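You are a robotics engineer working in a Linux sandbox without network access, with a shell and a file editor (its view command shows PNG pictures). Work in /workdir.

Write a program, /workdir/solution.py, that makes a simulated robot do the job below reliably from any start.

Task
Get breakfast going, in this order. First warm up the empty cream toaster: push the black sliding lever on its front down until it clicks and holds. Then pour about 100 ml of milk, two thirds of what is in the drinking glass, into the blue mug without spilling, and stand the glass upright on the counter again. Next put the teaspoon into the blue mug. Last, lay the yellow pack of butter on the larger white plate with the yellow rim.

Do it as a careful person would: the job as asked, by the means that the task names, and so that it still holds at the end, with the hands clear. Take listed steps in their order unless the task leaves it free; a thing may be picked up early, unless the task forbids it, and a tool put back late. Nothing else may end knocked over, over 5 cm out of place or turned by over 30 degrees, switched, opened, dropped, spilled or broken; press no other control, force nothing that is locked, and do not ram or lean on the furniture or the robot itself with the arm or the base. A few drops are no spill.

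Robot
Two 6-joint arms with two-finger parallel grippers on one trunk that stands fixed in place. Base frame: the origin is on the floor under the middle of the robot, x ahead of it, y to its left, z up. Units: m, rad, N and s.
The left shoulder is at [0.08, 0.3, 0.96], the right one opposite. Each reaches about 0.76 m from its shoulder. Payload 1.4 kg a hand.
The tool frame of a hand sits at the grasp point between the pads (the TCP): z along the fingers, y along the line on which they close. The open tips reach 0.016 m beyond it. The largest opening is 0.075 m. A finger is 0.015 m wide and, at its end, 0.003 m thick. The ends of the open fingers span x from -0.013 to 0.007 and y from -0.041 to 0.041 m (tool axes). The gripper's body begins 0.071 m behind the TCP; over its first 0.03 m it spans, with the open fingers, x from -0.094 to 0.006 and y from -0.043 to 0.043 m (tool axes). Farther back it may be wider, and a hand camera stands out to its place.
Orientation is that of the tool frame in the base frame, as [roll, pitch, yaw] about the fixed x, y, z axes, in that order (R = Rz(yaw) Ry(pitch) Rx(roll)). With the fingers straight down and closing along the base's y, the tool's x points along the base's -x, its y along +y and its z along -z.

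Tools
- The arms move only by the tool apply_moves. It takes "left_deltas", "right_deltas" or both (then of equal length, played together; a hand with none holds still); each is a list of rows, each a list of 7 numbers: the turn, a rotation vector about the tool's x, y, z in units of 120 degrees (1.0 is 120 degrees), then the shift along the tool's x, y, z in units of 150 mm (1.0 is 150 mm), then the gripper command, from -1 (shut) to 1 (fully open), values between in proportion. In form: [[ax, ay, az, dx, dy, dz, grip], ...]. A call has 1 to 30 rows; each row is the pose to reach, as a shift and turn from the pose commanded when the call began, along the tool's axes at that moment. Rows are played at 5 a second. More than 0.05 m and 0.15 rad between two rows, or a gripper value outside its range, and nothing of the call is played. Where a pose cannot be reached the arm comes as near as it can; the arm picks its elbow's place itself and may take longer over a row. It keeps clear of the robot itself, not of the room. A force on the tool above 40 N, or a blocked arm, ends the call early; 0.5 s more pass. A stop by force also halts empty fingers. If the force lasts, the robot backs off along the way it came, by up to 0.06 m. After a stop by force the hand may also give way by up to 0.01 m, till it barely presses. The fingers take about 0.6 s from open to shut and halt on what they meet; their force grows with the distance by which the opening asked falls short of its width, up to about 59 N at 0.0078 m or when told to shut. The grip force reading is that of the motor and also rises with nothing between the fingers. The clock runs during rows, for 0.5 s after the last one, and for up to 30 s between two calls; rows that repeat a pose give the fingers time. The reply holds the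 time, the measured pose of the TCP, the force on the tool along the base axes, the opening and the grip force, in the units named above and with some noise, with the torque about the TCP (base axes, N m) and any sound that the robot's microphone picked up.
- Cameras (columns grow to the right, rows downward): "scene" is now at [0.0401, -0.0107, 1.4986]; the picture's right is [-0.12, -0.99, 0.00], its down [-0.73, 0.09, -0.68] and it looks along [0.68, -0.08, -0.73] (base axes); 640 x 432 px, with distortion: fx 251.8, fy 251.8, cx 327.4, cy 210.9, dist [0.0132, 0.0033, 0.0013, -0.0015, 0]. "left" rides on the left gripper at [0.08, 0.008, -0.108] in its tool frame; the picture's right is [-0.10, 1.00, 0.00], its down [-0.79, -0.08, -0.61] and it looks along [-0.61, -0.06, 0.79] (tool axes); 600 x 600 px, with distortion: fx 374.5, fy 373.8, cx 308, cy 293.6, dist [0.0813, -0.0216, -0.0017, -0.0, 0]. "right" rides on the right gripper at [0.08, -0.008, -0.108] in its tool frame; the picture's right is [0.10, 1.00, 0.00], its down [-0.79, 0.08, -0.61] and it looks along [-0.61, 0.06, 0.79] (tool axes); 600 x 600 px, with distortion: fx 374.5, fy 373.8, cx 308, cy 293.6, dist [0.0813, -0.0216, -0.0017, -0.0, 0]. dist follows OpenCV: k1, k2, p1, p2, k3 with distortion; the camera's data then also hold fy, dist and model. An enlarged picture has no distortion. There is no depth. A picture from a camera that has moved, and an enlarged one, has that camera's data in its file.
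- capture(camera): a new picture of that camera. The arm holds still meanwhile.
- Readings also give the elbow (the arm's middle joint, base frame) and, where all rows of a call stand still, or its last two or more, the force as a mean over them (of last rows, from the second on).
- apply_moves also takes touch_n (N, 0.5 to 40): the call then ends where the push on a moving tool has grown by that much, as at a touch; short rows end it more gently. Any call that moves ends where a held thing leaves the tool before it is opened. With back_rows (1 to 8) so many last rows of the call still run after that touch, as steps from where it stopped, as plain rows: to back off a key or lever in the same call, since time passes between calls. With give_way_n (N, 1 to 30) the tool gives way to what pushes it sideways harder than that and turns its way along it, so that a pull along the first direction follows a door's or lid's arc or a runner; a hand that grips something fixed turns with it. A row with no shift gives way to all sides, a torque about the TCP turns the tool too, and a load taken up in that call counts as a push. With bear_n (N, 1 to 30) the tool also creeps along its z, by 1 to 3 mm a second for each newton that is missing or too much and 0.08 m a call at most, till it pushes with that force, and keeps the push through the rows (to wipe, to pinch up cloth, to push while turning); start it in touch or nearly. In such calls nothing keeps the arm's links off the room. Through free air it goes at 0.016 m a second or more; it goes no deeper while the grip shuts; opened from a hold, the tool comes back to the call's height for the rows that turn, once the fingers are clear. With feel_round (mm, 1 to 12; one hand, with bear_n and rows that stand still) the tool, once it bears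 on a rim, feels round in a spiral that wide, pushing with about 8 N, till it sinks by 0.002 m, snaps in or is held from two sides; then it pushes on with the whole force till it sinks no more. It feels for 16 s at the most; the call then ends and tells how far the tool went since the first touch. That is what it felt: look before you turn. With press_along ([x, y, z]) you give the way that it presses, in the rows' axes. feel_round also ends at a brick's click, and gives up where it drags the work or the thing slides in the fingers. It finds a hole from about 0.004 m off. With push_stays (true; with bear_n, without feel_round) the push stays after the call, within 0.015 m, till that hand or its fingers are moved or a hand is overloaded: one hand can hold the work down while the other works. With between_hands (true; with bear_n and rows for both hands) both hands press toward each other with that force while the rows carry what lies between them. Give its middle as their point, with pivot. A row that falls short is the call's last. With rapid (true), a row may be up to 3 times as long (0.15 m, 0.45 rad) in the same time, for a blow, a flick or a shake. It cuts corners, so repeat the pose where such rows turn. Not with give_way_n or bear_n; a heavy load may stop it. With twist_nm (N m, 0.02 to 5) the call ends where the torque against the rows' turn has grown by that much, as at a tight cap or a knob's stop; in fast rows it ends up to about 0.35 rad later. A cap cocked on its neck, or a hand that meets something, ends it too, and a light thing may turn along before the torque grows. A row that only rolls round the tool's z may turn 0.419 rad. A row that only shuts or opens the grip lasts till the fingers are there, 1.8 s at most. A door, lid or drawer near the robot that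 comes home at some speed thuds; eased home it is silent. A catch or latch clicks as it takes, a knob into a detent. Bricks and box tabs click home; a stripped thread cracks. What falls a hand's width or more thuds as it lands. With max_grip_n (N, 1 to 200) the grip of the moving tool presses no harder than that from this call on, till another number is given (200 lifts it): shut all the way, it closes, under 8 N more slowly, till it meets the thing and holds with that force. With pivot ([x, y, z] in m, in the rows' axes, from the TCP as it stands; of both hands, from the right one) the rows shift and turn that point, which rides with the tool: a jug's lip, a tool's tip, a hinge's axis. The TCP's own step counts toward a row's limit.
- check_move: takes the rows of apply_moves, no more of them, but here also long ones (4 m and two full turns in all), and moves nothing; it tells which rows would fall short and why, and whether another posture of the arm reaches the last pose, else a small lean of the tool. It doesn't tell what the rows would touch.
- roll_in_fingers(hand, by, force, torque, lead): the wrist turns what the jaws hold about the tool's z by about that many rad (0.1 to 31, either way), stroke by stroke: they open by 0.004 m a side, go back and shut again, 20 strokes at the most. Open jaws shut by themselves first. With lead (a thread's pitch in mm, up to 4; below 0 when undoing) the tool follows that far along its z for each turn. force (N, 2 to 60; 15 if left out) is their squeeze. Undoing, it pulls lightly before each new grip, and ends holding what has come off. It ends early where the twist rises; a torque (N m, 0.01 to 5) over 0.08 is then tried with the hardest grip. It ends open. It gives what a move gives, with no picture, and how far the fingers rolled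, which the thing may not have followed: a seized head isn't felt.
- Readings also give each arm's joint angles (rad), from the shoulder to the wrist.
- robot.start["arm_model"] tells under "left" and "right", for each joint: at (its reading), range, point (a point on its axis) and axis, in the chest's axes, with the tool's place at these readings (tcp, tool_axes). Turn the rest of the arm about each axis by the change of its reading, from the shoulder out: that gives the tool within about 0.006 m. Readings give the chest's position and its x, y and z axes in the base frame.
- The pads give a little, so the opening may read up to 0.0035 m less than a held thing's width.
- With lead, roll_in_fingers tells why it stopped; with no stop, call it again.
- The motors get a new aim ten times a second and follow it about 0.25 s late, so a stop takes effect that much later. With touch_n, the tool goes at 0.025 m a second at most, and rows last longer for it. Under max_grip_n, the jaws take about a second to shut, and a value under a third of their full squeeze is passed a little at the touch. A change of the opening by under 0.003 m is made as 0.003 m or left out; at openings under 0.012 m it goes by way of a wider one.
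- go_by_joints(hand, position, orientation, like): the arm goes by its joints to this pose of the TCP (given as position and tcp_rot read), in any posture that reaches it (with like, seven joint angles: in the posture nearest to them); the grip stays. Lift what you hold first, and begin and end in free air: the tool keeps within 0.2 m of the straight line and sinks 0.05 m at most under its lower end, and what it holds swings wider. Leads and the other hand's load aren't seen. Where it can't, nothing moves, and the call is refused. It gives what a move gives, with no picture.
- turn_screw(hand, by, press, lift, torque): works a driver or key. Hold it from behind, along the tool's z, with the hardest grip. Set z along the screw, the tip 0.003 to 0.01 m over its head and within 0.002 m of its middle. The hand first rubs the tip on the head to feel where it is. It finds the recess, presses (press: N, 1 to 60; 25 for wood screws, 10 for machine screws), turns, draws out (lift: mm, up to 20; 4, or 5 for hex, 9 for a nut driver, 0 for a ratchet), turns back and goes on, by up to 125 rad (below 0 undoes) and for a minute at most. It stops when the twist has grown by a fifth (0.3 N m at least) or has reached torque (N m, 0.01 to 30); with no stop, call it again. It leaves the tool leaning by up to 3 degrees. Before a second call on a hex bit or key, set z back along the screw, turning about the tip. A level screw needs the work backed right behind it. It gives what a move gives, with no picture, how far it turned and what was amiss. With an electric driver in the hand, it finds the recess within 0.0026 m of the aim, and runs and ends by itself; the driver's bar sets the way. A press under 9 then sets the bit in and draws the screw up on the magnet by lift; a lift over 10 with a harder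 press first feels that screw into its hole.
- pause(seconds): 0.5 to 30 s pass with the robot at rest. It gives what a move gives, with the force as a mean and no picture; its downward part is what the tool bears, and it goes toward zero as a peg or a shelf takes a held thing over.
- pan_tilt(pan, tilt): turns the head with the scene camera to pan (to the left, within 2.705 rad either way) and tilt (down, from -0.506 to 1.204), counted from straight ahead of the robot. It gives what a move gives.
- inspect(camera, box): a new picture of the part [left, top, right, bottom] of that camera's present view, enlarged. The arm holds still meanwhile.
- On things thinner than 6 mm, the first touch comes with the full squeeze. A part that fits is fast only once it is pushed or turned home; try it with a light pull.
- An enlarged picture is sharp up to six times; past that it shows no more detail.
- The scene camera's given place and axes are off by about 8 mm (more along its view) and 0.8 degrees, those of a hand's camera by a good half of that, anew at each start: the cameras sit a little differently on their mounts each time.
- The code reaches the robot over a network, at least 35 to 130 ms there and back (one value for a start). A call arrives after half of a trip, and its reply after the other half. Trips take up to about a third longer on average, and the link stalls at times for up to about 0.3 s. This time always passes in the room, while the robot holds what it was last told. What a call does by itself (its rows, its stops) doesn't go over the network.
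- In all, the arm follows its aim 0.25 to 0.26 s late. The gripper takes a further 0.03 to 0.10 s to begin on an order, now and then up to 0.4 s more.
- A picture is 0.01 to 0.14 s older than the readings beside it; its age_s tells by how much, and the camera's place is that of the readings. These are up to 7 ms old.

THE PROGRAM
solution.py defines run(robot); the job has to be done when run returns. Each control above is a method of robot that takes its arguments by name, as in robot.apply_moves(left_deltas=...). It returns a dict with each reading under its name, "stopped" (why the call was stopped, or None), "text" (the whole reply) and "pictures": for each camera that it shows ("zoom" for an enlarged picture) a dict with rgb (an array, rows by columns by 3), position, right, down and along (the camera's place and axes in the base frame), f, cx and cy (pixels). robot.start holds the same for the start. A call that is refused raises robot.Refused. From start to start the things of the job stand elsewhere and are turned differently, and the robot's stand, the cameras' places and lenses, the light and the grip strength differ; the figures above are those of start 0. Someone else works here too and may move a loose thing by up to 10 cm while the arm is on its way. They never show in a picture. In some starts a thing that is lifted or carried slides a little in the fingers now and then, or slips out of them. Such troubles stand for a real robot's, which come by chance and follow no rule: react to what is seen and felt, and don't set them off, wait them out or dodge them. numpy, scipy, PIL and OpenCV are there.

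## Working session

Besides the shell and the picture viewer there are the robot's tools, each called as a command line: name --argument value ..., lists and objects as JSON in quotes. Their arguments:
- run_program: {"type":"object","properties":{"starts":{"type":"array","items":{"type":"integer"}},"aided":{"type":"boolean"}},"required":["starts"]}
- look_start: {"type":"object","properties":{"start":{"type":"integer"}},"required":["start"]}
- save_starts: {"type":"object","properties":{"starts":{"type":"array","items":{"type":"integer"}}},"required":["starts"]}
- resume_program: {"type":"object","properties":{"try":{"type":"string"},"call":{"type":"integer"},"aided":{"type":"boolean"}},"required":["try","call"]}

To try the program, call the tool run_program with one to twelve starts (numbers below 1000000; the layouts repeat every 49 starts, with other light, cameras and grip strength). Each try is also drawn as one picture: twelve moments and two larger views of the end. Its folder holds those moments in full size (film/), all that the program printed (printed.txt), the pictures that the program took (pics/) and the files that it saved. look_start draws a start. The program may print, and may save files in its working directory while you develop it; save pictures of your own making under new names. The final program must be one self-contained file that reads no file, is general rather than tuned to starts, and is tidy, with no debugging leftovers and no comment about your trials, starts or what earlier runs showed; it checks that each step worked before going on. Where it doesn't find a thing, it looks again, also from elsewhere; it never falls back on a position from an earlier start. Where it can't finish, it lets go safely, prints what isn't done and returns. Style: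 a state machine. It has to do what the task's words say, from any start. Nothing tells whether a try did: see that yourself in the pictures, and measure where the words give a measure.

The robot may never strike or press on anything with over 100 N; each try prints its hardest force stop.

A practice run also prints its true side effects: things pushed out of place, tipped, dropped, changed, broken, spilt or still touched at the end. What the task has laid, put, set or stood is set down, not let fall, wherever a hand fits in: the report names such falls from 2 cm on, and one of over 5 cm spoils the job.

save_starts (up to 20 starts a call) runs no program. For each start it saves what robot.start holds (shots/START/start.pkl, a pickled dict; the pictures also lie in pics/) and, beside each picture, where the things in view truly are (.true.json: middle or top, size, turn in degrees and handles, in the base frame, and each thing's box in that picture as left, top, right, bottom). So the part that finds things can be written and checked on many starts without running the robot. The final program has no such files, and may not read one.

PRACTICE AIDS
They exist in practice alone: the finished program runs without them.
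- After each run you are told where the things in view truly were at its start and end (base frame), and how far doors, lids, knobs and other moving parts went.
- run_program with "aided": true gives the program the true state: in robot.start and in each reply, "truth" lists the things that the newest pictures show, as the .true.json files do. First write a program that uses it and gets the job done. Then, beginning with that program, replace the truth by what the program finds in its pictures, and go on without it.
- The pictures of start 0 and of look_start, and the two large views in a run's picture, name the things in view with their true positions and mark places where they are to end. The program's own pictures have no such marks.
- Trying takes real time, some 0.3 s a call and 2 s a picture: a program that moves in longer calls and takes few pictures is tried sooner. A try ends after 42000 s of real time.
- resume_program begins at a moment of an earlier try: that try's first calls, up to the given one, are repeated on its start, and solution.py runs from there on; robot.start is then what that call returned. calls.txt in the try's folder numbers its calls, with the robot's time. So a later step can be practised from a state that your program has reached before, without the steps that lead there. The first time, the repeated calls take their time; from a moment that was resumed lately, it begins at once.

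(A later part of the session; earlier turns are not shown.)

```bash
cd /workdir; cat src/00_base.py src/10_view.py src/20_plate.py
```

```text
import cv2
import numpy as np
from scipy import ndimage, optimize
from scipy.spatial import distance
from scipy.spatial.transform import Rotation

# ---------------------------------------------------------------- sizes of the things (m)
COUNTER = 0.89
PLATE_RADIUS, PLATE_FLOOR = 0.125, 0.007
RING_RADIUS, RING_HEIGHT = 0.1137, 0.0137
MUG_RADIUS, MUG_HEIGHT, MUG_FLOOR = 0.041, 0.080, 0.005
GLASS_HEIGHT, GLASS_RADIUS = 0.110, 0.034
GLASS_FLOOR, BORE, BORE_TAPER = 0.008, 0.0281, 0.044  # the inside: its floor's height, its radius there, its widening
BUTTER = np.array([0.100, 0.062, 0.040])
SPOON_HANDLE = np.array([[-0.069, 0.0020, 0.0032], [-0.060, 0.0012, 0.0042], [-0.040, 0.0024, 0.0037],  # along, height, half width
                         [-0.015, 0.0076, 0.0025], [0.010, 0.0116, 0.0020], [0.023, 0.0117, 0.0020]])
SPOON_BOWL = np.array([0.0468, 0.0097, 0.0137, 0.0218])  # along, height, half width, half length
SPOON_TIP = np.array([0.0686, 0.0, 0.0097])
TOASTER = np.array([0.27, 0.17, 0.19])
LEVER_TRAVEL, LEVER_TOP, LEVER_OUT = 0.076, 0.160, 0.022
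OPEN, PINCH = 0.075, 0.024
FINGER = np.array([[0.016, 0.005, -0.009, 0.003], [0.0, 0.007, -0.020, 0.005], [-0.013, 0.007, -0.029, 0.008],  # z, both x, thickness
                   [-0.035, 0.008, -0.043, 0.018], [-0.055, 0.009, -0.060, 0.028], [-0.067, 0.009, -0.090, 0.030]])
RAIL = np.array([[x, y, z] for x in (0.01, -0.094) for y in (-0.07, 0.07) for z in (-0.062, -0.105)])
TIP = np.array([0.004, 0.0, 0.016])  # the corner of the fingers' ends that is nearest to the camera
UP = np.array([0.0, 0.0, 1.0])


class Trouble(Exception):
    """A step did not work."""


# ---------------------------------------------------------------- geometry
def unit(v):
    v = np.asarray(v, float)
    return v / np.linalg.norm(v, axis=-1, keepdims=True)


def turn(vector):
    return Rotation.from_rotvec(np.asarray(vector, float)).as_matrix()


def turn_vector(R):
    return Rotation.from_matrix(R).as_rotvec()


def pose(position=(0, 0, 0), R=np.eye(3)):
    position, R = np.asarray(position, float), np.asarray(R)
    T = np.zeros(np.broadcast_shapes(position.shape[:-1], R.shape[:-2]) + (4, 4))
    T[..., :3, :3], T[..., :3, 3], T[..., 3, 3] = R, position, 1
    return T


def carry(T, points):
    """Points given in frame T, in the frame that T is given in."""
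    return np.asarray(points, float) @ np.swapaxes(T[..., :3, :3], -1, -2) + (T[..., None, :3, 3] if T.ndim > 2 else T[:3, 3])


def nudged(T, step):
    """T shifted by step[:3] and turned about its origin by step[3:], both in base axes."""
    return pose(T[:3, 3] + step[:3], turn(step[3:]) @ T[:3, :3])


def shifted(T, shift):
    return pose(shift) @ T


def inverse(T):
    return np.linalg.inv(T)


def between(first, second):
    """The step that nudges the first pose into the second."""
    return np.concatenate([second[:3, 3] - first[:3, 3], turn_vector(second[:3, :3] @ first[:3, :3].T)])


def combinations(*choices):
    """Each choice as a flat array, over all their combinations."""
    return [grid.ravel() for grid in np.meshgrid(*choices, indexing="ij")]


def degrees(first, last, step):
    return np.radians(np.arange(first, last + step / 2, step))


def heading(angle):
    return np.stack([np.cos(angle), np.sin(angle), np.zeros_like(angle)], -1)


def bearing(v):
    return np.arctan2(v[..., 1], v[..., 0])


def wrap(angle):
    return (angle + np.pi) % (2 * np.pi) - np.pi


def on_counter(xy, height=0.0):
    return np.array([xy[0], xy[1], COUNTER + height])


def lying(x, height=0.0):
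    """A level frame from its place and bearing."""
    return pose(on_counter(x, height), turn(UP * x[2]))


def simplex(cost, x, steps):
    corners = np.asarray(x, float) + np.vstack([np.zeros(len(x)), np.diag(steps)])
    return optimize.minimize(cost, x, method="Nelder-Mead", options=dict(initial_simplex=corners, xatol=1e-4, fatol=1e-3))


def circle(radius, height=0.0, count=72):
    return radius * heading(np.arange(count) * 2 * np.pi / count) + height * UP


def tool_axes(azimuth, dip, roll=0.0):
    """Fingers point toward azimuth and dip below the level; without roll the camera is on the lower side."""
    azimuth, dip, roll = np.broadcast_arrays(*(np.asarray(a, float) for a in (azimuth, dip, roll)))
    z = heading(azimuth) * np.cos(dip)[..., None] - UP * np.sin(dip)[..., None]
    y = heading(azimuth + np.pi / 2)
    x = np.cross(y, z)
    c, s = np.cos(roll)[..., None], np.sin(roll)[..., None]
    return np.stack([c * x + s * y, c * y - s * x, z], -1)


# ---------------------------------------------------------------- pictures
class View:
    """A picture without distortion, and the pose of its camera."""

    def __init__(self, picture):
        self.K = np.array([[picture["f"], 0, picture["cx"]], [0, picture.get("fy", picture["f"]), picture["cy"]], [0, 0, 1.0]])
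        self.rgb = np.ascontiguousarray(picture["rgb"][..., :3])
        self.free = np.ones(self.rgb.shape[:2], bool)
        if "dist" in picture:
            size = self.rgb.shape[1::-1]
            maps = cv2.initUndistortRectifyMap(self.K, np.array(picture["dist"], float), None, self.K, size, cv2.CV_32FC1)
            self.rgb = cv2.remap(self.rgb, *maps, cv2.INTER_CUBIC, borderMode=cv2.BORDER_REPLICATE)
            self.free = cv2.remap(self.free.astype(np.uint8), *maps, cv2.INTER_NEAREST) > 0
        axes = np.column_stack([picture[k] for k in ("right", "down", "along")])
        self.T = pose(picture["position"], Rotation.from_matrix(axes).as_matrix())
        self.grey = cv2.cvtColor(self.rgb, cv2.COLOR_RGB2GRAY).astype(np.float32)

    @property
    def eye(self):
        return self.T[:3, 3]

    def project(self, points, T=None):
        T = self.T if T is None else T
        local = (np.asarray(points, float) - T[:3, 3]) @ T[:3, :3]
        return (local @ self.K.T)[..., :2] / np.maximum(local[..., 2:], 1e-4)

    def rays(self, pixels):
        pixels = np.asarray(pixels, float)
        flat = (pixels - self.K[:2, 2]) / np.diag(self.K)[:2]
        return unit(np.concatenate([flat, np.ones_like(flat[..., :1])], -1) @ self.T[:3, :3].T)

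    def drop(self, pixels, height=0.0):
        """Where the pixels' rays meet the level plane at this height over the counter."""
        rays = self.rays(pixels)
        return self.eye + rays * (COUNTER + height - self.eye[2]) / np.minimum(rays[..., 2:], -1e-3)

    def pixel_size(self, point):
        return (np.asarray(point) - self.eye) @ self.T[:3, 2] / self.K[0, 0]

    def shows(self, pixels):
        return sample(self.free.astype(np.float32), pixels) > 0.99

    def silhouette(self, points, grow=0):
        """The pixels that a convex solid covers."""
        points = points[(points - self.eye) @ self.T[:3, 2] > 0.005]
        mask = np.zeros(self.free.shape, np.uint8)
        if len(points) > 2:
            cv2.fillConvexPoly(mask, cv2.convexHull(np.int32(self.project(points).clip(-2e4, 2e4))), 1)
        return cv2.dilate(mask, np.ones((2 * grow + 1,) * 2)) > 0

    def hide(self, parts, grow):
        for part in parts:
            self.free &= ~self.silhouette(part, grow)

    def tint(self, name):
        """How yellow or blue each pixel is, whatever the brightness."""
        r, g, b = np.moveaxis(cv2.GaussianBlur(self.rgb.astype(np.float32), (0, 0), 0.8), -1, 0)
        lead = np.minimum(r, 1.3 * g) - b - 1.5 * np.maximum(r - 1.45 * g, 0) if name == "yellow" else b - r
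        return lead / (np.maximum(np.maximum(r, g), b) + 12)


def sample(image, pixels):
    """The image's values at these (column, row) places; 0 outside."""
    pixels = np.asarray(pixels, np.float32)
    flat = np.clip(pixels.reshape(-1, 2), -1e4, 1e4)
    flat = np.concatenate([flat, np.zeros((-len(flat) % 1024, 2), np.float32)]).reshape(-1, 1024, 2)
    values = cv2.remap(image, flat, None, cv2.INTER_LINEAR).reshape((-1,) + image.shape[2:])
    return values[:pixels.size // 2].reshape(pixels.shape[:-1] + image.shape[2:])


def blur(image, sigma):
    return cv2.GaussianBlur(image, (0, 0), sigma)


def blobs(mask, least):
    """The mask's connected parts of at least so many pixels, largest first."""
    count, labels, stats, _ = cv2.connectedComponentsWithStats(mask.astype(np.uint8))
    order = 1 + np.argsort(-stats[1:, cv2.CC_STAT_AREA])
    return [labels == k for k in order[:12] if stats[k, cv2.CC_STAT_AREA] >= least]


def pixels_of(mask):
    return np.argwhere(mask)[:, ::-1].astype(float)


class Grid:
    """A raster over a rectangle of the counter: rows along x, columns along y."""

    def __init__(self, low, high, cell):
        self.low, self.cell = np.array(low, float), cell
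        self.shape = tuple(np.round((np.array(high) - low) / cell).astype(int))

    def place(self, cells, height=0.0):
        xy = self.low + np.asarray(cells, float) * self.cell
        return np.concatenate([xy, np.full(xy.shape[:-1] + (1,), COUNTER + height)], -1)

    def points(self, height=0.0):
        return self.place(np.moveaxis(np.indices(self.shape), 0, -1), height)

    def draw(self, view, image, height=0.0):
        """The image of a view as seen from above, and where that is valid."""
        pixels = view.project(self.points(height))
        return sample(image, pixels), view.shows(pixels)


# ---------------------------------------------------------------- the counter's pattern as a map
def speckle(grey, valid):
    weight = valid.astype(np.float32)
    mean = lambda image, sigma: blur(image * weight, sigma) / (blur(weight, sigma) + 1e-4)
    detail = mean(grey, 0.8) - mean(grey, 5)
    return weight * detail / np.sqrt(mean(detail ** 2, 8) + 9)


class CounterMap:
    """The stone's pattern as the head sees it; a hand's camera finds its true pose against it."""

    PATCH = 16

    def __init__(self, views):
        self.grid = Grid((0.34, -0.80), (0.95, 0.65), 0.001)
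        grey, best = np.zeros(self.grid.shape, np.float32), np.zeros(self.grid.shape)
        for view in views:
            layer, valid = self.grid.draw(view, view.grey)
            rank = ndimage.distance_transform_edt(valid)
            grey[rank > best] = layer[rank > best]
            best = np.maximum(best, rank)
        self.pattern = speckle(grey, best > 0)
        rough = (blur(np.abs(self.pattern), 2) > 0.35).astype(np.float32)
        self.stony = cv2.blur(rough, (2 * self.PATCH,) * 2) > 0.85
        self.stone = cv2.morphologyEx((cv2.blur(rough, (9, 9)) > 0.7).astype(np.float32), cv2.MORPH_OPEN, np.ones((21, 21)))
        self.eye = views[0].eye

    def bare(self, points):
        """Whether the head saw plain stone at these points."""
        return sample(self.stone, (points[..., 1::-1] - self.grid.low[::-1]) / self.grid.cell) > 0.5

    def matches(self, view, reach, least):
        """Points of the map and the pixels that show them."""
        low = np.maximum(view.eye[:2] - 0.45, self.grid.low)
        corner = np.round((low - self.grid.low) / self.grid.cell).astype(int)
        end = np.minimum(corner + 900, self.grid.shape)
        part = Grid(self.grid.place(corner)[:2], self.grid.place(end)[:2], self.grid.cell)
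        height = view.eye[2] - COUNTER
        layer, valid = part.draw(view, blur(view.grey, max(0.5, 0.12 / max(height, 0.05))))
        valid &= np.linalg.norm(part.points() - view.eye, axis=-1) < 5 * height
        seen, n = speckle(layer, valid), self.PATCH
        whole = cv2.erode(valid.astype(np.uint8), np.ones((2 * n + 1,) * 2), borderValue=0)
        whole &= self.stony[corner[0]:end[0], corner[1]:end[1]]
        stride = int(np.clip(np.sqrt(whole.sum() / 200), 6, 30))
        padded = np.pad(self.pattern, reach + n)
        found = []
        for i, j in np.argwhere(whole[::stride, ::stride]) * stride:
            patch = seen[i - n:i + n + 1, j - n:j + n + 1]
            a, b = corner + (i, j)
            window = padded[a:a + 2 * (reach + n) + 1, b:b + 2 * (reach + n) + 1]
            score = cv2.matchTemplate(window, patch, cv2.TM_CCOEFF_NORMED)
            _, top, _, (v, u) = cv2.minMaxLoc(score)
            if top < least or patch.std() < 0.6 or min(u, v) < 1 or max(u, v) > 2 * reach - 1:
                continue
            fine = [0.5 * (p - q) / min(p + q - 2 * top, -1e-6) for p, q in ((score[u - 1, v], score[u + 1, v]), (score[u, v - 1], score[u, v + 1]))]
            found.append([i, j, i + u - reach + fine[0], j + v - reach + fine[1]])
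        found = np.array(found).reshape(-1, 4)
        return part.place(found[:, 2:]), view.project(part.place(found[:, :2]))

    def locate(self, view):
        """Corrects the view's pose; tells whether the pattern was recognised."""
        first = view.T

        def misfit(step, points, pixels):
            view.T = nudged(first, step)
            miss = (view.drop(pixels) - points)[:, :2] * (view.eye[2] - COUNTER) / np.linalg.norm(points - view.eye, axis=1)[:, None]
            return np.concatenate([miss.ravel() / 0.0004, step[:3] / 0.02, step[3:] / 0.08])

        def settle(step):
            for reach, least in ((50, 0.42), (20, 0.42), (8, 0.45), (4, 0.5)):
                view.T = nudged(first, step)
                points, pixels = self.matches(view, reach, least)
                if len(points) < 8:
                    return None
                seen = view.drop(pixels)[:, :2] * 1000
                good = cv2.estimateAffine2D(seen, points[:, :2] * 1000, ransacReprojThreshold=1.2 + reach / 12)[1].ravel() > 0
                if good.sum() < 7:
                    return None
                step = optimize.least_squares(misfit, step, args=(points[good], pixels[good]), loss="soft_l1", x_scale=0.01).x
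            good = np.hypot(*misfit(step, points, pixels)[:-6].reshape(-1, 2).T) < 2.5
            if good.sum() < max(20, 0.6 * len(good)) or np.linalg.norm(step[:3]) > 0.08 or np.linalg.norm(step[3:]) > 0.2:
                return None
            return step if np.linalg.eigvalsh(np.cov(points[good, :2].T))[0] > 0.012 ** 2 else None

        for axis, lean in ((0, 0), (0, 0.06), (0, -0.06), (2, 0.06), (2, -0.06)):
            step = settle(np.concatenate([np.zeros(3), lean * first[:3, axis]]))
            if step is not None:
                view.T = nudged(first, step)
                return True
        view.T = first
        return False


# ---------------------------------------------------------------- finding things
def ring_points(view, centre):
    """Pixels along the middle of the plate's yellow ring."""
    tint, radii = view.tint("yellow"), RING_RADIUS + np.linspace(-0.022, 0.022, 45)
    pixels = view.project(np.stack([circle(r, RING_HEIGHT, 96) for r in radii], 1) + on_counter(centre))
    weight = (sample(tint, pixels) - 0.3).clip(0, 0.15) / 0.15
    width = weight.sum(1)
    good = view.shows(pixels).all(1) & (width > 8) & (width < 26) & (weight[:, [0, -1]].sum(1) == 0)
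    return (pixels * weight[..., None]).sum(1)[good] / width[good, None]


def find_plate(view):
    """The middle of the plate with the yellow rim."""
    grid = Grid((0.25, -0.9), (1.0, 0.8), 0.004)
    yellow = (grid.draw(view, view.tint("yellow"), RING_HEIGHT)[0] > 0.35).astype(np.float32)
    radius = np.hypot(*(np.indices((71, 71)) - 35)) * grid.cell
    ring, inside = np.abs(radius - RING_RADIUS) < 0.005, radius < RING_RADIUS - 0.018
    score = cv2.filter2D(yellow, -1, ring / ring.sum() - inside / inside.sum(), borderType=cv2.BORDER_CONSTANT)
    if score.max() < 0.4:
        return None
    centre = grid.place(np.unravel_index(score.argmax(), score.shape))[:2]
    points = view.drop(ring_points(view, centre), RING_HEIGHT)[:, :2]
    if len(points) < 25:
        return None
    misfit = lambda c: np.linalg.norm(points - c, axis=1) - RING_RADIUS
    return on_counter(optimize.least_squares(misfit, centre, loss="soft_l1", f_scale=0.001).x)


def seat_head(view, plate):
    """The step that corrects the head camera's tilt and height, so that the plate's ring is round and true to size."""
    first, pixels = view.T, ring_points(view, plate)

    def misfit(x):
        view.T = nudged(first, np.array([0, 0, *x[2:], 0]))
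        miss = np.linalg.norm(view.drop(pixels, RING_HEIGHT)[:, :2] - x[:2], axis=1) - RING_RADIUS
        return np.concatenate([miss / 0.0006, x[2:] / [0.008, 0.012, 0.012]])

    x = optimize.least_squares(misfit, [*plate[:2], 0, 0, 0], loss="soft_l1", x_scale=0.01).x
    view.T = first
    return np.array([0, 0, *x[2:], 0])
```

```bash
cd /workdir; cat src/21_spoon.py src/22_solids.py
```

```text
def spoon_outline(grow=0.0):
    """Short lines round the handle and round the bowl, in the spoon's frame: x toward the bowl, origin on the counter."""
    along = np.linspace(SPOON_HANDLE[0, 0], SPOON_HANDLE[-1, 0] - grow, 31)
    height, half = (np.interp(along, SPOON_HANDLE[:, 0], SPOON_HANDLE[:, k]) for k in (1, 2))
    left, right = (np.column_stack([along, side * (half + grow), height]) for side in (1, -1))
    bowl = circle(1, 0, 44)[np.arange(-20, 21)] * [SPOON_BOWL[3] + grow, SPOON_BOWL[2] + grow, 0] + [SPOON_BOWL[0], 0, SPOON_BOWL[1]]
    handle = np.concatenate([left[::-1], np.linspace(left[0], right[0], 5)[1:-1] - (grow, 0, 0), right])
    return [np.stack([line[:-1], line[1:]], 1) for line in (handle, bowl)]


def sharpness(view):
    """Polished steel shows much finer detail than the stone does."""
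    grey = blur(view.grey, 0.6)
    detail = np.abs(grey - blur(grey, 1.3)) / (blur(grey, 12) + 10)
    printed = cv2.dilate((blur((view.tint("yellow") > 0.4).astype(np.float32), 4) > 0.45).astype(np.uint8), np.ones((9, 9)))
    return np.tanh(blur(detail, 0.8) / 0.05) * (printed == 0)


def steel(view):
    """For each pixel: its sharpness, the cosine and sine of twice the angle at which its edge runs, and whether it is free."""
    x, y = (ndimage.gaussian_filter(np.log(view.grey + 20), 0.7, order=order) for order in ((0, 1), (1, 0)))
    power = x * x + y * y + 0.012 ** 2
    return np.float32(np.dstack([sharpness(view), (y * y - x * x) / power, -2 * x * y / power, np.ones_like(x)]) * view.free[..., None])


def spoon_match(view, cues, frame, outlines=(spoon_outline(), spoon_outline(0.007))):
    """How much the handle and the bowl stand out from what is round them."""
    def level(lines, share):
        ends = view.project(carry(frame, lines))
        sharp, cosine, sine, free = sample(cues, ends.mean(1)).T
        twice = 2 * bearing(ends[:, 1] - ends[:, 0])
        return (sharp + share * (cosine * np.cos(twice) + sine * np.sin(twice))).sum() / max(free.sum(), 0.6 * len(lines)) / 2

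    return np.array([level(on, 1.0) - level(off, 0.5) for on, off in zip(*outlines)])


def fit_spoon(view, frame_at, seeds, steps):
    """The frame that shows a spoon best, of those near the seeds, and how clearly it does."""
    sizes = (max(0.0015 / view.pixel_size(frame_at(seeds[0])[:3, 3]), 1.5), 0.8)
    cues, found = [blur(steel(view), size) for size in sizes], []
    for x in seeds:
        for image, step in zip(cues, (3, 1)):
            x = simplex(lambda x: -np.sort(spoon_match(view, image, frame_at(x))) @ (0.7, 0.3), x, step * np.array(steps)).x
        found.append((frame_at(x), spoon_match(view, cues[-1], frame_at(x)).min()))
    return max(found, key=lambda fit: fit[1])


def find_spoon(view, near, reach, lift=0.0):
    """The frame of the spoon that lies within reach of a point, and how clearly it shows."""
    grid, rim = Grid(np.array(near[:2]) - reach - 0.1, np.array(near[:2]) + reach + 0.1, 0.002), 50
    layer = grid.draw(view, blur(sharpness(view) * np.float32(view.free), 0.002 / view.pixel_size(near)), lift + 0.008)[0]
    size, (handle, bowl) = np.array(grid.shape) - 2 * rim, spoon_outline(-0.003)
    parts = np.array_split(handle[1:30:2, 0] * (1, 0, 1), 3) + np.array_split(bowl[::2, 0], 4)
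    around, seeds = np.concatenate(spoon_outline(0.011))[::3, 0], []
    for yaw in degrees(0, 355, 5):
        def mean_at(points):
            seen = view.drop(view.project(carry(lying([*near[:2], yaw], lift), points)), lift + 0.008) - near
            return np.mean([layer[i:i + size[0], j:j + size[1]] for i, j in np.int32(np.round(seen[:, :2] / grid.cell).clip(-rim, rim)) + rim], 0)

        values = np.array([mean_at(part) for part in parts])
        score = values.mean(0) + values.min(0) - 2 * mean_at(around)
        seeds.append((score.max(), *grid.place(np.array(np.unravel_index(score.argmax(), score.shape)) + rim)[:2], yaw))
    return fit_spoon(view, lambda x: lying(x, lift), [seed[1:] for seed in sorted(seeds, reverse=True)[:8]], (0.001, 0.001, 0.015))

def hull_of(pixels):
    """The convex hull's corners, and the outward normals of the sides that begin at them."""
    corners = pixels[cv2.convexHull(pixels.astype(np.float32), returnPoints=False).ravel()]
    sides = np.roll(corners, -1, 0) - corners
    return corners, unit(np.column_stack([sides[:, 1], -sides[:, 0]]) + 1e-9)


def fit_solid(view, shape, x, scale, strength, reaches=(0.016, 0.008, 0.004, 0.002)):
    """Moves a convex solid, given by its points shape(x), till its outline lies on the picture's edges.

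    Returns x and the share of the outline that is borne out."""
    x, share = np.array(x, float), 0.0
    for reach in reaches:
        points = shape(x)
        if ((points - view.eye) @ view.T[:3, 2]).min() < 0.02:
            return x, 0.0
        corners, normals = hull_of(view.project(points))
        ends = np.vstack([corners, corners[:1]])
        run = np.concatenate([[0], np.cumsum(np.linalg.norm(np.diff(ends, axis=0), axis=1))])
        at = (np.arange(120) + 0.5) / 120 * run[-1]
        spots = np.column_stack([np.interp(at, run, ends[:, k]) for k in (0, 1)])
        normals = normals[np.searchsorted(run, at) - 1]
        metre = 1 / view.pixel_size(points.mean(0))
        offsets = np.arange(-reach * metre - 8, reach * metre + 2.1, 0.5)
        lines = spots[:, None] + offsets[:, None] * normals[:, None]
        edge = (strength(lines) * view.shows(lines + 2 * normals[:, None]) * view.shows(lines))[:, 16:-4]
        visible = view.shows(spots + 3 * normals)
        found = visible & (edge.max(1) > 1)
        edge = edge * np.exp(-0.5 * (offsets[16:-4] / (reach * metre)) ** 2)
        hits = lines[np.arange(120), 16 + edge.argmax(1)][found]
        if len(hits) < 20:
            return x, 0.0

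        def misfit(step):
            corners, normals = hull_of(view.project(shape(x + step * scale)))
            return np.concatenate([(hits @ normals.T - (corners * normals).sum(1)).max(1) / (reach * metre / 4), 0.3 * step])

        best = optimize.least_squares(misfit, np.zeros(len(x)), loss="cauchy", max_nfev=15, diff_step=1e-3)
        x = x + best.x * scale
        share = (np.abs(best.fun[:len(hits)]) * reach / 4 < 0.0012).sum() / max(visible.sum(), 80)
    return x, share


def falling(image, least):
    """Edge strength for fit_solid: the image's value drops on the way out."""
    return lambda lines: -ndimage.gaussian_filter1d(sample(image, lines), 2, order=1, axis=1) / least


def thick_spots(view, mask, height, least, most):
    """Middles of the parts of a mask whose inscribed circle has a radius within these bounds."""
    depth = cv2.distanceTransform(np.pad(mask.astype(np.uint8), 1), cv2.DIST_L2, 5)[1:-1, 1:-1]
    spots = []
    for _ in range(8):
        _, radius, _, middle = cv2.minMaxLoc(depth)
        place = view.drop(middle, height)
        if radius < 4:
            break
        if least < radius * view.pixel_size(place) < most and 0.3 < place[0] < 0.95 and abs(place[1]) < 0.8:
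            spots.append(place[:2])
        cv2.circle(depth, middle, int(1.6 * radius), 0, -1)
    return spots


def filled(mask):
    """The mask with the holes of its parts closed."""
    return ndimage.binary_fill_holes(cv2.morphologyEx(mask.astype(np.uint8), cv2.MORPH_CLOSE, np.ones((5, 5))))


def mug_shape(x):
    return np.vstack([circle(MUG_RADIUS - 0.002, 0.002, 40), circle(MUG_RADIUS, MUG_HEIGHT - 0.001, 40)]) + on_counter(x)


def find_mug(view, hints=()):
    """The blue mug's foot, and the bearings that its handle may have."""
    tint = view.tint("blue")
    blue = (tint > 0.27) & view.free
    seeds = [foot[:2] for foot in hints]
    for part in blobs(blue, 400)[:2]:
        body = cv2.fillConvexPoly(np.zeros(blue.shape, np.uint8), cv2.convexHull(pixels_of(part).astype(np.int32)), 1)
        seeds += thick_spots(view, body, MUG_HEIGHT / 2, 0.02, 0.07)[:1]
    found = [fit_solid(view, mug_shape, seed, 0.02, falling(tint, 0.02)) for seed in seeds]
    found = [(x, share) for x, share in found if share and blue[view.silhouette(mug_shape(x)) & view.free].mean() > 0.3]
    x, share = max(found, key=lambda f: f[1], default=(None, 0))
    if share < 0.45:
        return None
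    return on_counter(x), handle_bearings(view, x, blue)


def handle_bearings(view, foot, blue):
    """The bearings that the mug's handle may have: one where it stands out from the body, else all those that don't."""
    loop = [(0.052, 0.068), (0.06, 0.068), (0.068, 0.065), (0.075, 0.056), (0.075, 0.044), (0.07, 0.033), (0.06, 0.025), (0.052, 0.023)]
    pixels = view.project(np.stack([circle(*spot, 36) for spot in loop], 1) + on_counter(foot))
    telling = sample((view.free & ~view.silhouette(mug_shape(foot), 2)).astype(np.float32), pixels) > 0.99
    hit = sample(cv2.dilate(blue.astype(np.float32), np.ones((5, 5))), pixels) > 0.5
    score = (telling * np.where(hit, 1, -1)).sum(1)
    bearings = np.arange(36) * np.pi / 18
    return bearings[score >= (score.max() if score.max() >= 2 else -1)]


def butter_points(rounding=0.004):
    """The pack's rounded corners in the frame of its underside."""
    signs, ways = np.column_stack(combinations(*[[-1, 1]] * 3)), unit(np.column_stack(combinations(*[[0, 1]] * 3))[1:-1])
    return (signs[:, None] * (BUTTER / 2 - rounding + (rounding - 0.0003) * ways)).reshape(-1, 3) + BUTTER[2] / 2 * UP


def find_butter(view, lift=0.0):
    """The frame of the butter's underside: x along its length."""
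    tint = view.tint("yellow")
    yellow = cv2.morphologyEx(((tint > 0.4) & view.free).astype(np.uint8), cv2.MORPH_CLOSE, np.ones((5, 5)))
    for hole in blobs(filled(yellow) & (yellow == 0), 1):
        if hole.sum() * view.pixel_size(view.drop(pixels_of(hole).mean(0), 0.04)) ** 2 < 0.0015:
            yellow[hole] = 1
    corners = butter_points() + lift * UP
    shape, edge, found = lambda x: carry(lying(x), corners), falling(tint, 0.025), []
    for seed in thick_spots(view, yellow, lift + BUTTER[2] / 2, 0.017, 0.06)[:3]:
        for yaw in np.radians([0, 45, 90, 135]):
            found.append(fit_solid(view, shape, [*seed, yaw], np.array([0.02, 0.02, 0.5]), edge, (0.02, 0.016, 0.008, 0.004, 0.002)))
    x, share = max(found, key=lambda f: f[1], default=(None, 0))
    return (lying(x, lift), share) if share > 0.55 else None


def milk_shape(depth):
    """The column of milk in the frame of the glass's foot."""
    return np.vstack([circle(BORE, GLASS_FLOOR, 40), circle(BORE + BORE_TAPER * depth, GLASS_FLOOR + depth, 40)])


def first_edge(view):
    """Edge strength for fit_solid: the first change of colour on the way out of an even patch."""
    image = view.rgb.astype(np.float32)

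    def strength(lines):
        values = sample(image, lines)
        change = np.linalg.norm(ndimage.gaussian_filter1d(values, 2, order=1, axis=1), axis=-1)
        behind = np.roll(ndimage.uniform_filter1d(change, 10, axis=1), 10, axis=1)
        return np.sqrt(np.maximum(change / (behind + 1.0) - 1, 0))

    return strength


def find_glass(view, hints=()):
    """The glass's foot and the depth of the milk in it."""
    grey = blur(view.grey, 1.0)
    rough = np.sqrt(np.maximum(blur(grey ** 2, 3) - blur(grey, 3) ** 2, 0)) / (blur(grey, 3) + 1)
    colour = blur(view.rgb.astype(np.float32), 2)
    pale = (np.ptp(colour, axis=-1) < 0.28 * colour.max(-1)) & (grey > 0.9 * np.median(grey)) & view.free
    even = filled(cv2.morphologyEx((pale & (rough < 0.06)).astype(np.uint8), cv2.MORPH_CLOSE, np.ones((9, 9))) & pale)
    shape, found = lambda x: milk_shape(abs(x[2])) + on_counter(x), []
    seeds = [[*seed, depth] for seed in thick_spots(view, even, 0.035, 0.012, 0.042) for depth in (0.025, 0.055)]
    for seed in [[*foot[:2], depth] for foot, depth in hints] + seeds:
        x, share = fit_solid(view, shape, seed, 0.02, first_edge(view), (0.012, 0.008, 0.004, 0.002))
        if share > 0.4 and 0.004 < x[2] < 0.09:
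            inside = view.silhouette(shape(x)) & view.free
            under = view.silhouette(shape(x) - 0.012 * UP) & ~view.silhouette(shape(x) - 0.003 * UP)
            found.append((share * pale[inside].sum() ** 2 / (inside.sum() + 1) ** 2 * (1 - even[under].sum() / (under.sum() + 1)), *x))
    best = max(found, default=(0,))
    return (on_counter(best[1:]), best[3], best[0]) if best[0] > 0.45 else None


def refit_glass(view, frame, axis, depth):
    """The frame of a held glass that may have slid, or turned about the fingers' axis, and the depth of its milk."""
    def moved(x):
        hinge = pose(frame[:3, 3] + 0.06 * frame[:3, 2])
        return shifted(hinge @ pose(R=turn(axis * x[3])) @ inverse(hinge) @ frame, x[:3])

    def shape(x):
        T, points = moved(x), milk_shape(abs(x[4]))
        points[40:, 2] -= points[40:, :2] @ T[2, :2] / T[2, 2]
        return carry(T, points)

    scale, edge = np.array([0.005, 0.005, 0.01, 0.04, 0.02]), first_edge(view)
    seeds = [[0, 0, -slid, 0, guess] for slid in (0, 0.012) for guess in (depth, depth + 0.012, depth / 2)]
    x, share = max((fit_solid(view, shape, seed, scale, edge, (0.012, 0.008, 0.004, 0.002)) for seed in seeds), key=lambda fit: fit[1])
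    return (moved(x), abs(x[4]), share) if share > 0.6 else None
```

```bash
cd /workdir; cat src/23_toaster.py src/30_kin.py src/40_room.py
```

```text
def toaster_marks():
    """For the slot, the dial and the button: points on them and on the cream beside them. The toaster's x is out of its front."""
    marks = [([[0, 0, h] for h in heights], [[0, y, h] for h in heights for y in (-0.008, 0.008)]) for heights in ((0.1, 0.11), (0.118, 0.126))]
    ring = circle(1, 0, 8)[:, [2, 0, 1]]
    marks.append((0.008 * ring + [0.001, 0.0295, 0.037], 0.017 * ring[:5] + [0, 0.0295, 0.037]))
    marks.append((0.003 * ring + [0, -0.030, 0.037], 0.011 * ring + [0, -0.030, 0.037]))
    return marks


def contrast_of(view, image, marks, T):
    """How much darker each mark is than what is beside it, with the marks carried by the frames T."""
    levels = [[sample(image, view.project(carry(T, points))) for points in mark] for mark in marks]
    return np.array([(np.sort(light)[..., :3].mean(-1) - dark.mean(-1)) / (light.mean(-1) + 20) for dark, light in levels])


def find_toaster(view):
    """The frame on the counter under the slot of the toaster's lever."""
    marks, image = toaster_marks(), blur(view.grey, 1.0)
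    x, y, yaw = combinations(np.arange(0.5, 0.86, 0.005), np.arange(-0.1, 0.5, 0.003), degrees(150, 210, 20))
    frames = pose(np.column_stack([x, y, np.full(len(x), COUNTER)]), turn(np.outer(yaw, UP)))
    contrast = contrast_of(view, blur(view.grey, 0.002 / view.pixel_size(on_counter((0.68, 0.2), 0.1))), marks, frames)
    best = (contrast.min(0) + contrast.mean(0)).argmax()
    toaster, contrast = seat_toaster([view], frames[best])
    return toaster if contrast > 0.35 else None


def seat_toaster(views, toaster):
    """The toaster's frame that fits its marks best, and the contrast of the faintest one in the first view."""
    marks, x = toaster_marks(), np.array([*toaster[:2, 3], bearing(toaster[:3, 0])])
    for width in (0.004, 0.002):
        images = [blur(view.grey, width / view.pixel_size(toaster[:3, 3] + 0.1 * UP)) for view in views]
        shown = [[mark for mark in marks if view.shows(view.project(carry(toaster, mark[1]))).all()] or marks for view in views]
        cost = lambda x: -sum(contrast_of(*seen, lying(x)).sum() for seen in zip(views, images, shown))
        x = simplex(cost, x, [width, width, 0.1]).x
    return lying(x), contrast_of(views[0], views[0].grey, shown[0], lying(x)).min()


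def lever_drop(view, toaster):
    """How far the lever is down, or None if it doesn't show."""
    drops = np.arange(-0.01, LEVER_TRAVEL + 0.012, 0.001)
    knob = [[x, y, LEVER_TOP + h] for y in (-0.01, 0.01) for x, h in ((0.002, -0.001), (0.01, -0.001), (0.018, -0.003), (0.02, -0.009))]
    beside = [[0.01, y, LEVER_TOP + h] for y in (-0.025, 0.025) for h in (0.002, -0.003, -0.008)]
    contrast = contrast_of(view, view.grey, [(knob, beside)], pose(np.outer(-drops, UP)) @ toaster)[0]
    return np.median(drops[contrast > 0.9 * contrast.max()]) if contrast.max() > 0.3 else None

# ---------------------------------------------------------------- the arm's geometry
class Kinematics:
    """Closed-form kinematics of one arm, with its lengths taken from the robot's own model."""

    STIFFNESS = np.array([80, 80, 80, 11, 11, 11])  # N m / rad

    def __init__(self, model, chest):
        used = [0, 1, 3, 4, 5, 6]
        self.points, self.axes = np.array(model["point"])[used] + chest, unit(np.array(model["axis"])[used])
        self.at, self.range = np.array(model["at"])[used], np.array(model["range"])[used]
        self.home = pose(np.array(model["tcp"]) + chest, Rotation.from_matrix(np.array(model["tool_axes"]).T).as_matrix())
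        P, R, tcp = self.points, self.home[:3, :3], self.home[:3, 3]
        self.base = np.array([P[0, 0], P[0, 1], P[1, 2]])
        self.offset = np.linalg.norm((P[1] - P[0])[:2])
        self.upper, self.fore = np.linalg.norm(P[2] - P[1]), np.linalg.norm(P[3] - P[2])
        self.wrist = np.array([(P[5] - tcp) @ R[:, 0], 0, (P[4] - tcp) @ R[:, 2]])
        self.link = (tcp + R @ self.wrist - P[3]) @ R[:, 2]
        self.sign, self.zero = np.ones(6), np.zeros(6)
        plain = self.solve(self.home)[0]
        self.sign = np.sign([self.axes[0, 2], 1, -1, 1, self.axes[4] @ R[:, 0], self.axes[5] @ R[:, 2]])
        self.zero = self.at - self.sign * plain

    def solve(self, T):
        """Joint angles, spare reach, and points on the elbow, the forearm's end, the wrist and its motor."""
        x, y, z, tcp = (T[..., :3, k] for k in range(4))
        dot = lambda a, b: (a * b).sum(-1)
        wrist = tcp + self.wrist[0] * x + self.wrist[2] * z
        swing = bearing(wrist - self.base)
        out, side = heading(swing), heading(swing + np.pi / 2)
        dip = np.arctan2(-z[..., 2], dot(z, out))
        link = out * np.cos(dip)[..., None] - UP * np.sin(dip)[..., None]
        axis, knuckle = np.cross(side, link), wrist - self.link * link
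        far, high = dot(knuckle - self.base, out) - self.offset, knuckle[..., 2] - self.base[2]
        a, b, span = self.upper, self.fore, np.hypot(far, high)
        lift = np.arctan2(high, far) + np.arccos(np.clip((a * a + span ** 2 - b * b) / (2 * a * span), -1, 1))
        bend = np.pi - np.arccos(np.clip((a * a + b * b - span ** 2) / (2 * a * b), -1, 1))
        plain = np.stack([swing, -lift, -bend, dip + lift - bend, -np.arcsin(np.clip(dot(z, side), -1, 1)),
                          np.arctan2(-dot(y, axis), dot(x, axis))], -1)
        elbow = self.base + out * (self.offset + a * np.cos(lift))[..., None] + UP * (a * np.sin(lift))[..., None]
        return self.zero + self.sign * plain, a + b - span, np.stack([elbow, knuckle, wrist, wrist - 0.06 * axis], -2)

    def slack(self, T):
        """How far a pose is inside the arm's reach (m; 0.1 rad at a joint counts as 0.01 m)."""
        q, spare, _ = self.solve(T)
        return np.minimum(spare, 0.1 * np.minimum(q - self.range[:, 0], self.range[:, 1] - q).min(-1))

    def chain(self, q):
        """The tool's pose, and each joint's point and axis, at these joint angles."""
        T, joints = np.eye(4), []
        for point, axis, angle in zip(self.points, self.axes, q - self.at):
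            joints.append((carry(T, point), T[:3, :3] @ axis))
            R = turn(axis * angle)
            T = T @ pose(point - R @ point, R)
        return T @ self.home, joints

    def bent(self, T, by):
        """The pose after the joints have turned by so much."""
        q = self.solve(T)[0]
        return nudged(T, between(self.chain(q)[0], self.chain(q + by)[0]))

    def give(self, T, point, force):
        """How far the soft joints give to a force at a point of the tool."""
        return np.array([np.cross(axis, carry(T, point) - hinge) @ force for hinge, axis in self.chain(self.solve(T)[0])[1]]) / self.STIFFNESS


class PoseError:
    """A running estimate of how the hand's true pose differs from the motors' reading."""

    def __init__(self, kinematics):
        self.kinematics, self.state = kinematics, np.zeros(18)
        joints, hand, room = [0.007] * 3 + [0.035] * 3, [0.002] * 3 + [0.015] * 3, [0.012, 0.012, 0.004] + [0.006] * 3
        self.doubt = np.diag(np.square(joints + hand + room))

    def effects(self, T):
        tcp, R, zero = T[:3, 3], T[:3, :3], np.zeros(3)
        joints = self.kinematics.chain(self.kinematics.solve(T)[0])[1]
        spin = lambda point, axis: np.concatenate([np.cross(axis, tcp - point), axis])
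        columns = [spin(*joint) for joint in joints]
        for point, axes in ((tcp, R.T), (on_counter((0.55, 0)), np.eye(3))):
            columns += [np.concatenate([axis, zero]) for axis in axes] + [spin(point, axis) for axis in axes]
        return np.column_stack(columns)

    def true(self, read):
        return nudged(read, self.effects(read) @ self.state)

    def read(self, true):
        guess = true
        for _ in range(2):
            guess = nudged(true, -self.effects(guess) @ self.state)
        return guess

    def learn(self, read, true):
        self.doubt = self.doubt + np.diag(np.square([0.0] * 6 + [0.001] * 3 + [0.004] * 3 + [0.0] * 6))
        H = self.effects(read)
        gain = self.doubt @ H.T @ np.linalg.inv(H @ self.doubt @ H.T + np.diag(np.square([0.0003] * 3 + [0.0015] * 3)))
        self.state = self.state + gain @ (between(read, true) - H @ self.state)
        self.doubt = self.doubt - gain @ H @ self.doubt



# ---------------------------------------------------------------- what is in the way: each solid is a function that gives distances to it
def beyond(*excess):
    return np.sqrt(sum(np.maximum(e, 0) ** 2 for e in excess)) + np.minimum(np.maximum.reduce(excess), 0)


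def block(T, low, high):
    middle, half = (np.array(high) + low) / 2, (np.array(high) - low) / 2
    return lambda p: beyond(*np.moveaxis(np.abs((p - T[:3, 3]) @ T[:3, :3] - middle) - half, -1, 0))


def turned(foot, profile):
    """A round solid on the counter, from the distance to its profile."""
    return lambda p: profile(np.hypot(p[..., 0] - foot[0], p[..., 1] - foot[1]), p[..., 2] - COUNTER)


def union(*solids):
    return lambda p: np.minimum.reduce([solid(p) for solid in solids])


def plate_height(radius):
    return np.interp(radius, [0.08, PLATE_RADIUS], [PLATE_FLOOR, 0.018])


def plate_solid(centre):
    return turned(centre, lambda r, h: beyond(r - PLATE_RADIUS, h - plate_height(r)))


def glass_solid(foot):
    return turned(foot, lambda r, h: beyond(r - GLASS_RADIUS, h - GLASS_HEIGHT))


def mug_solid(foot, handles):
    cup = turned(foot, lambda r, h: np.minimum(beyond(np.abs(r - MUG_RADIUS + 0.002) - 0.002, h - MUG_HEIGHT), beyond(r - MUG_RADIUS, h - MUG_FLOOR)))
    return union(cup, *[block(lying([*foot[:2], angle]), (MUG_RADIUS, -0.012, 0.015), (0.081, 0.012, 0.074)) for angle in handles])


def butter_solid(frame):
    return block(frame, BUTTER * (-0.5, -0.5, 0), BUTTER * (0.5, 0.5, 1))


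def spoon_solid(frame):
    return block(frame, (-0.07, -0.014, 0), (0.07, 0.014, 0.014))


def toaster_solid(frame):
    body = block(frame, (-TOASTER[0] + 0.025, -TOASTER[1] / 2 + 0.025, 0), (-0.025, TOASTER[1] / 2 - 0.025, TOASTER[2] - 0.025))
    return union(lambda p: body(p) - 0.025, block(frame, (0, -0.04, 0.024), (0.013, 0.042, 0.05)))


def lever_solid(toaster, drop):
    return block(toaster, (0, -0.018, LEVER_TOP - drop - 0.012), (LEVER_OUT, 0.018, LEVER_TOP - drop))


class Room(dict):
    """The solids by name."""

    def without(self, *names):
        return Room({name: solid for name, solid in self.items() if name not in names})

    def distance(self, points):
        return union(*self.values())(points)

    def clutter(self, counter_map):
        """Whatever else stands on the counter: the columns that hide the stone from the head and are no known solid."""
        grid, eye = Grid((0.3, -0.85), (1.0, 0.6), 0.01), counter_map.eye
        levels, feet = np.arange(32)[:, None, None, None] * grid.cell, grid.points()
        shadows = eye + (feet + levels * UP - eye) * (eye[2] - COUNTER) / (eye[2] - COUNTER - levels)
        stone = counter_map.bare(shadows)
        known = self.without("counter").distance(feet + (eye - feet) * levels[:20] / (eye[2] - COUNTER)).min(0) < 0.015
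        on_top = np.maximum.accumulate(ndimage.binary_opening(stone[0], np.ones((1, 5))), axis=0)
        columns = np.minimum.accumulate(~stone, axis=0) & on_top & ~known
        columns = ndimage.binary_opening(columns, np.ones((3, 3, 3)))
        field = (ndimage.distance_transform_edt(~columns) - 1) * grid.cell if columns.any() else np.ones(columns.shape)
        return lambda p: ndimage.map_coordinates(field, np.moveaxis((p - on_counter(grid.low))[..., [2, 0, 1]], -1, 0) / grid.cell, order=1, cval=1.0)


def balls(points, radius):
    points = np.reshape(points, (-1, 3))
    return np.column_stack([points, np.full(len(points), radius)])


def carried(T, shape):
    return np.column_stack([carry(T, shape[:, :3]), shape[:, 3]])


def finger_points(opening, side):
    depths = np.linspace(FINGER[0, 0], FINGER[-1, 0], 9)
    front, back, thickness = (np.interp(-depths, -FINGER[:, 0], FINGER[:, k]) for k in (1, 2, 3))
    return np.concatenate([np.column_stack([front + (back - front) * across, side * (opening / 2 + out * thickness), depths])
                           for across, out in ((0, 0), (0, 1), (0.5, 0), (0.5, 1), (1, 0), (1, 1))])


def hand_balls(opening):
    """The hand as balls in the tool frame. They grow with their distance from the tips, as the doubt about their place does."""
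    body = np.column_stack(combinations(np.linspace(-0.079, -0.009, 4), np.linspace(-0.032, 0.032, 4), [-0.086]))
    hand = np.vstack([balls([finger_points(opening, side) for side in (-1, 1)], 0), balls(body, 0.016),
                      balls([[-0.044, 0, z] for z in (-0.12, -0.15)], 0.033), balls([[x, 0, -0.115] for x in (0.01, 0.035, 0.06)], 0.008),
                      balls([[0.09, y, -0.122] for y in (-0.008, 0.008)], 0.016)])
    hand[:, 3] += 0.04 * np.maximum(np.hypot(hand[:, 0], hand[:, 2]) - 0.03, 0)
    return hand


def gap(T, shape, room):
    """How far a shape of balls, carried by each of the poses, stays from the room's solids."""
    return (room.distance(carry(T, shape[:, :3])) - shape[:, 3]).min(-1)
```

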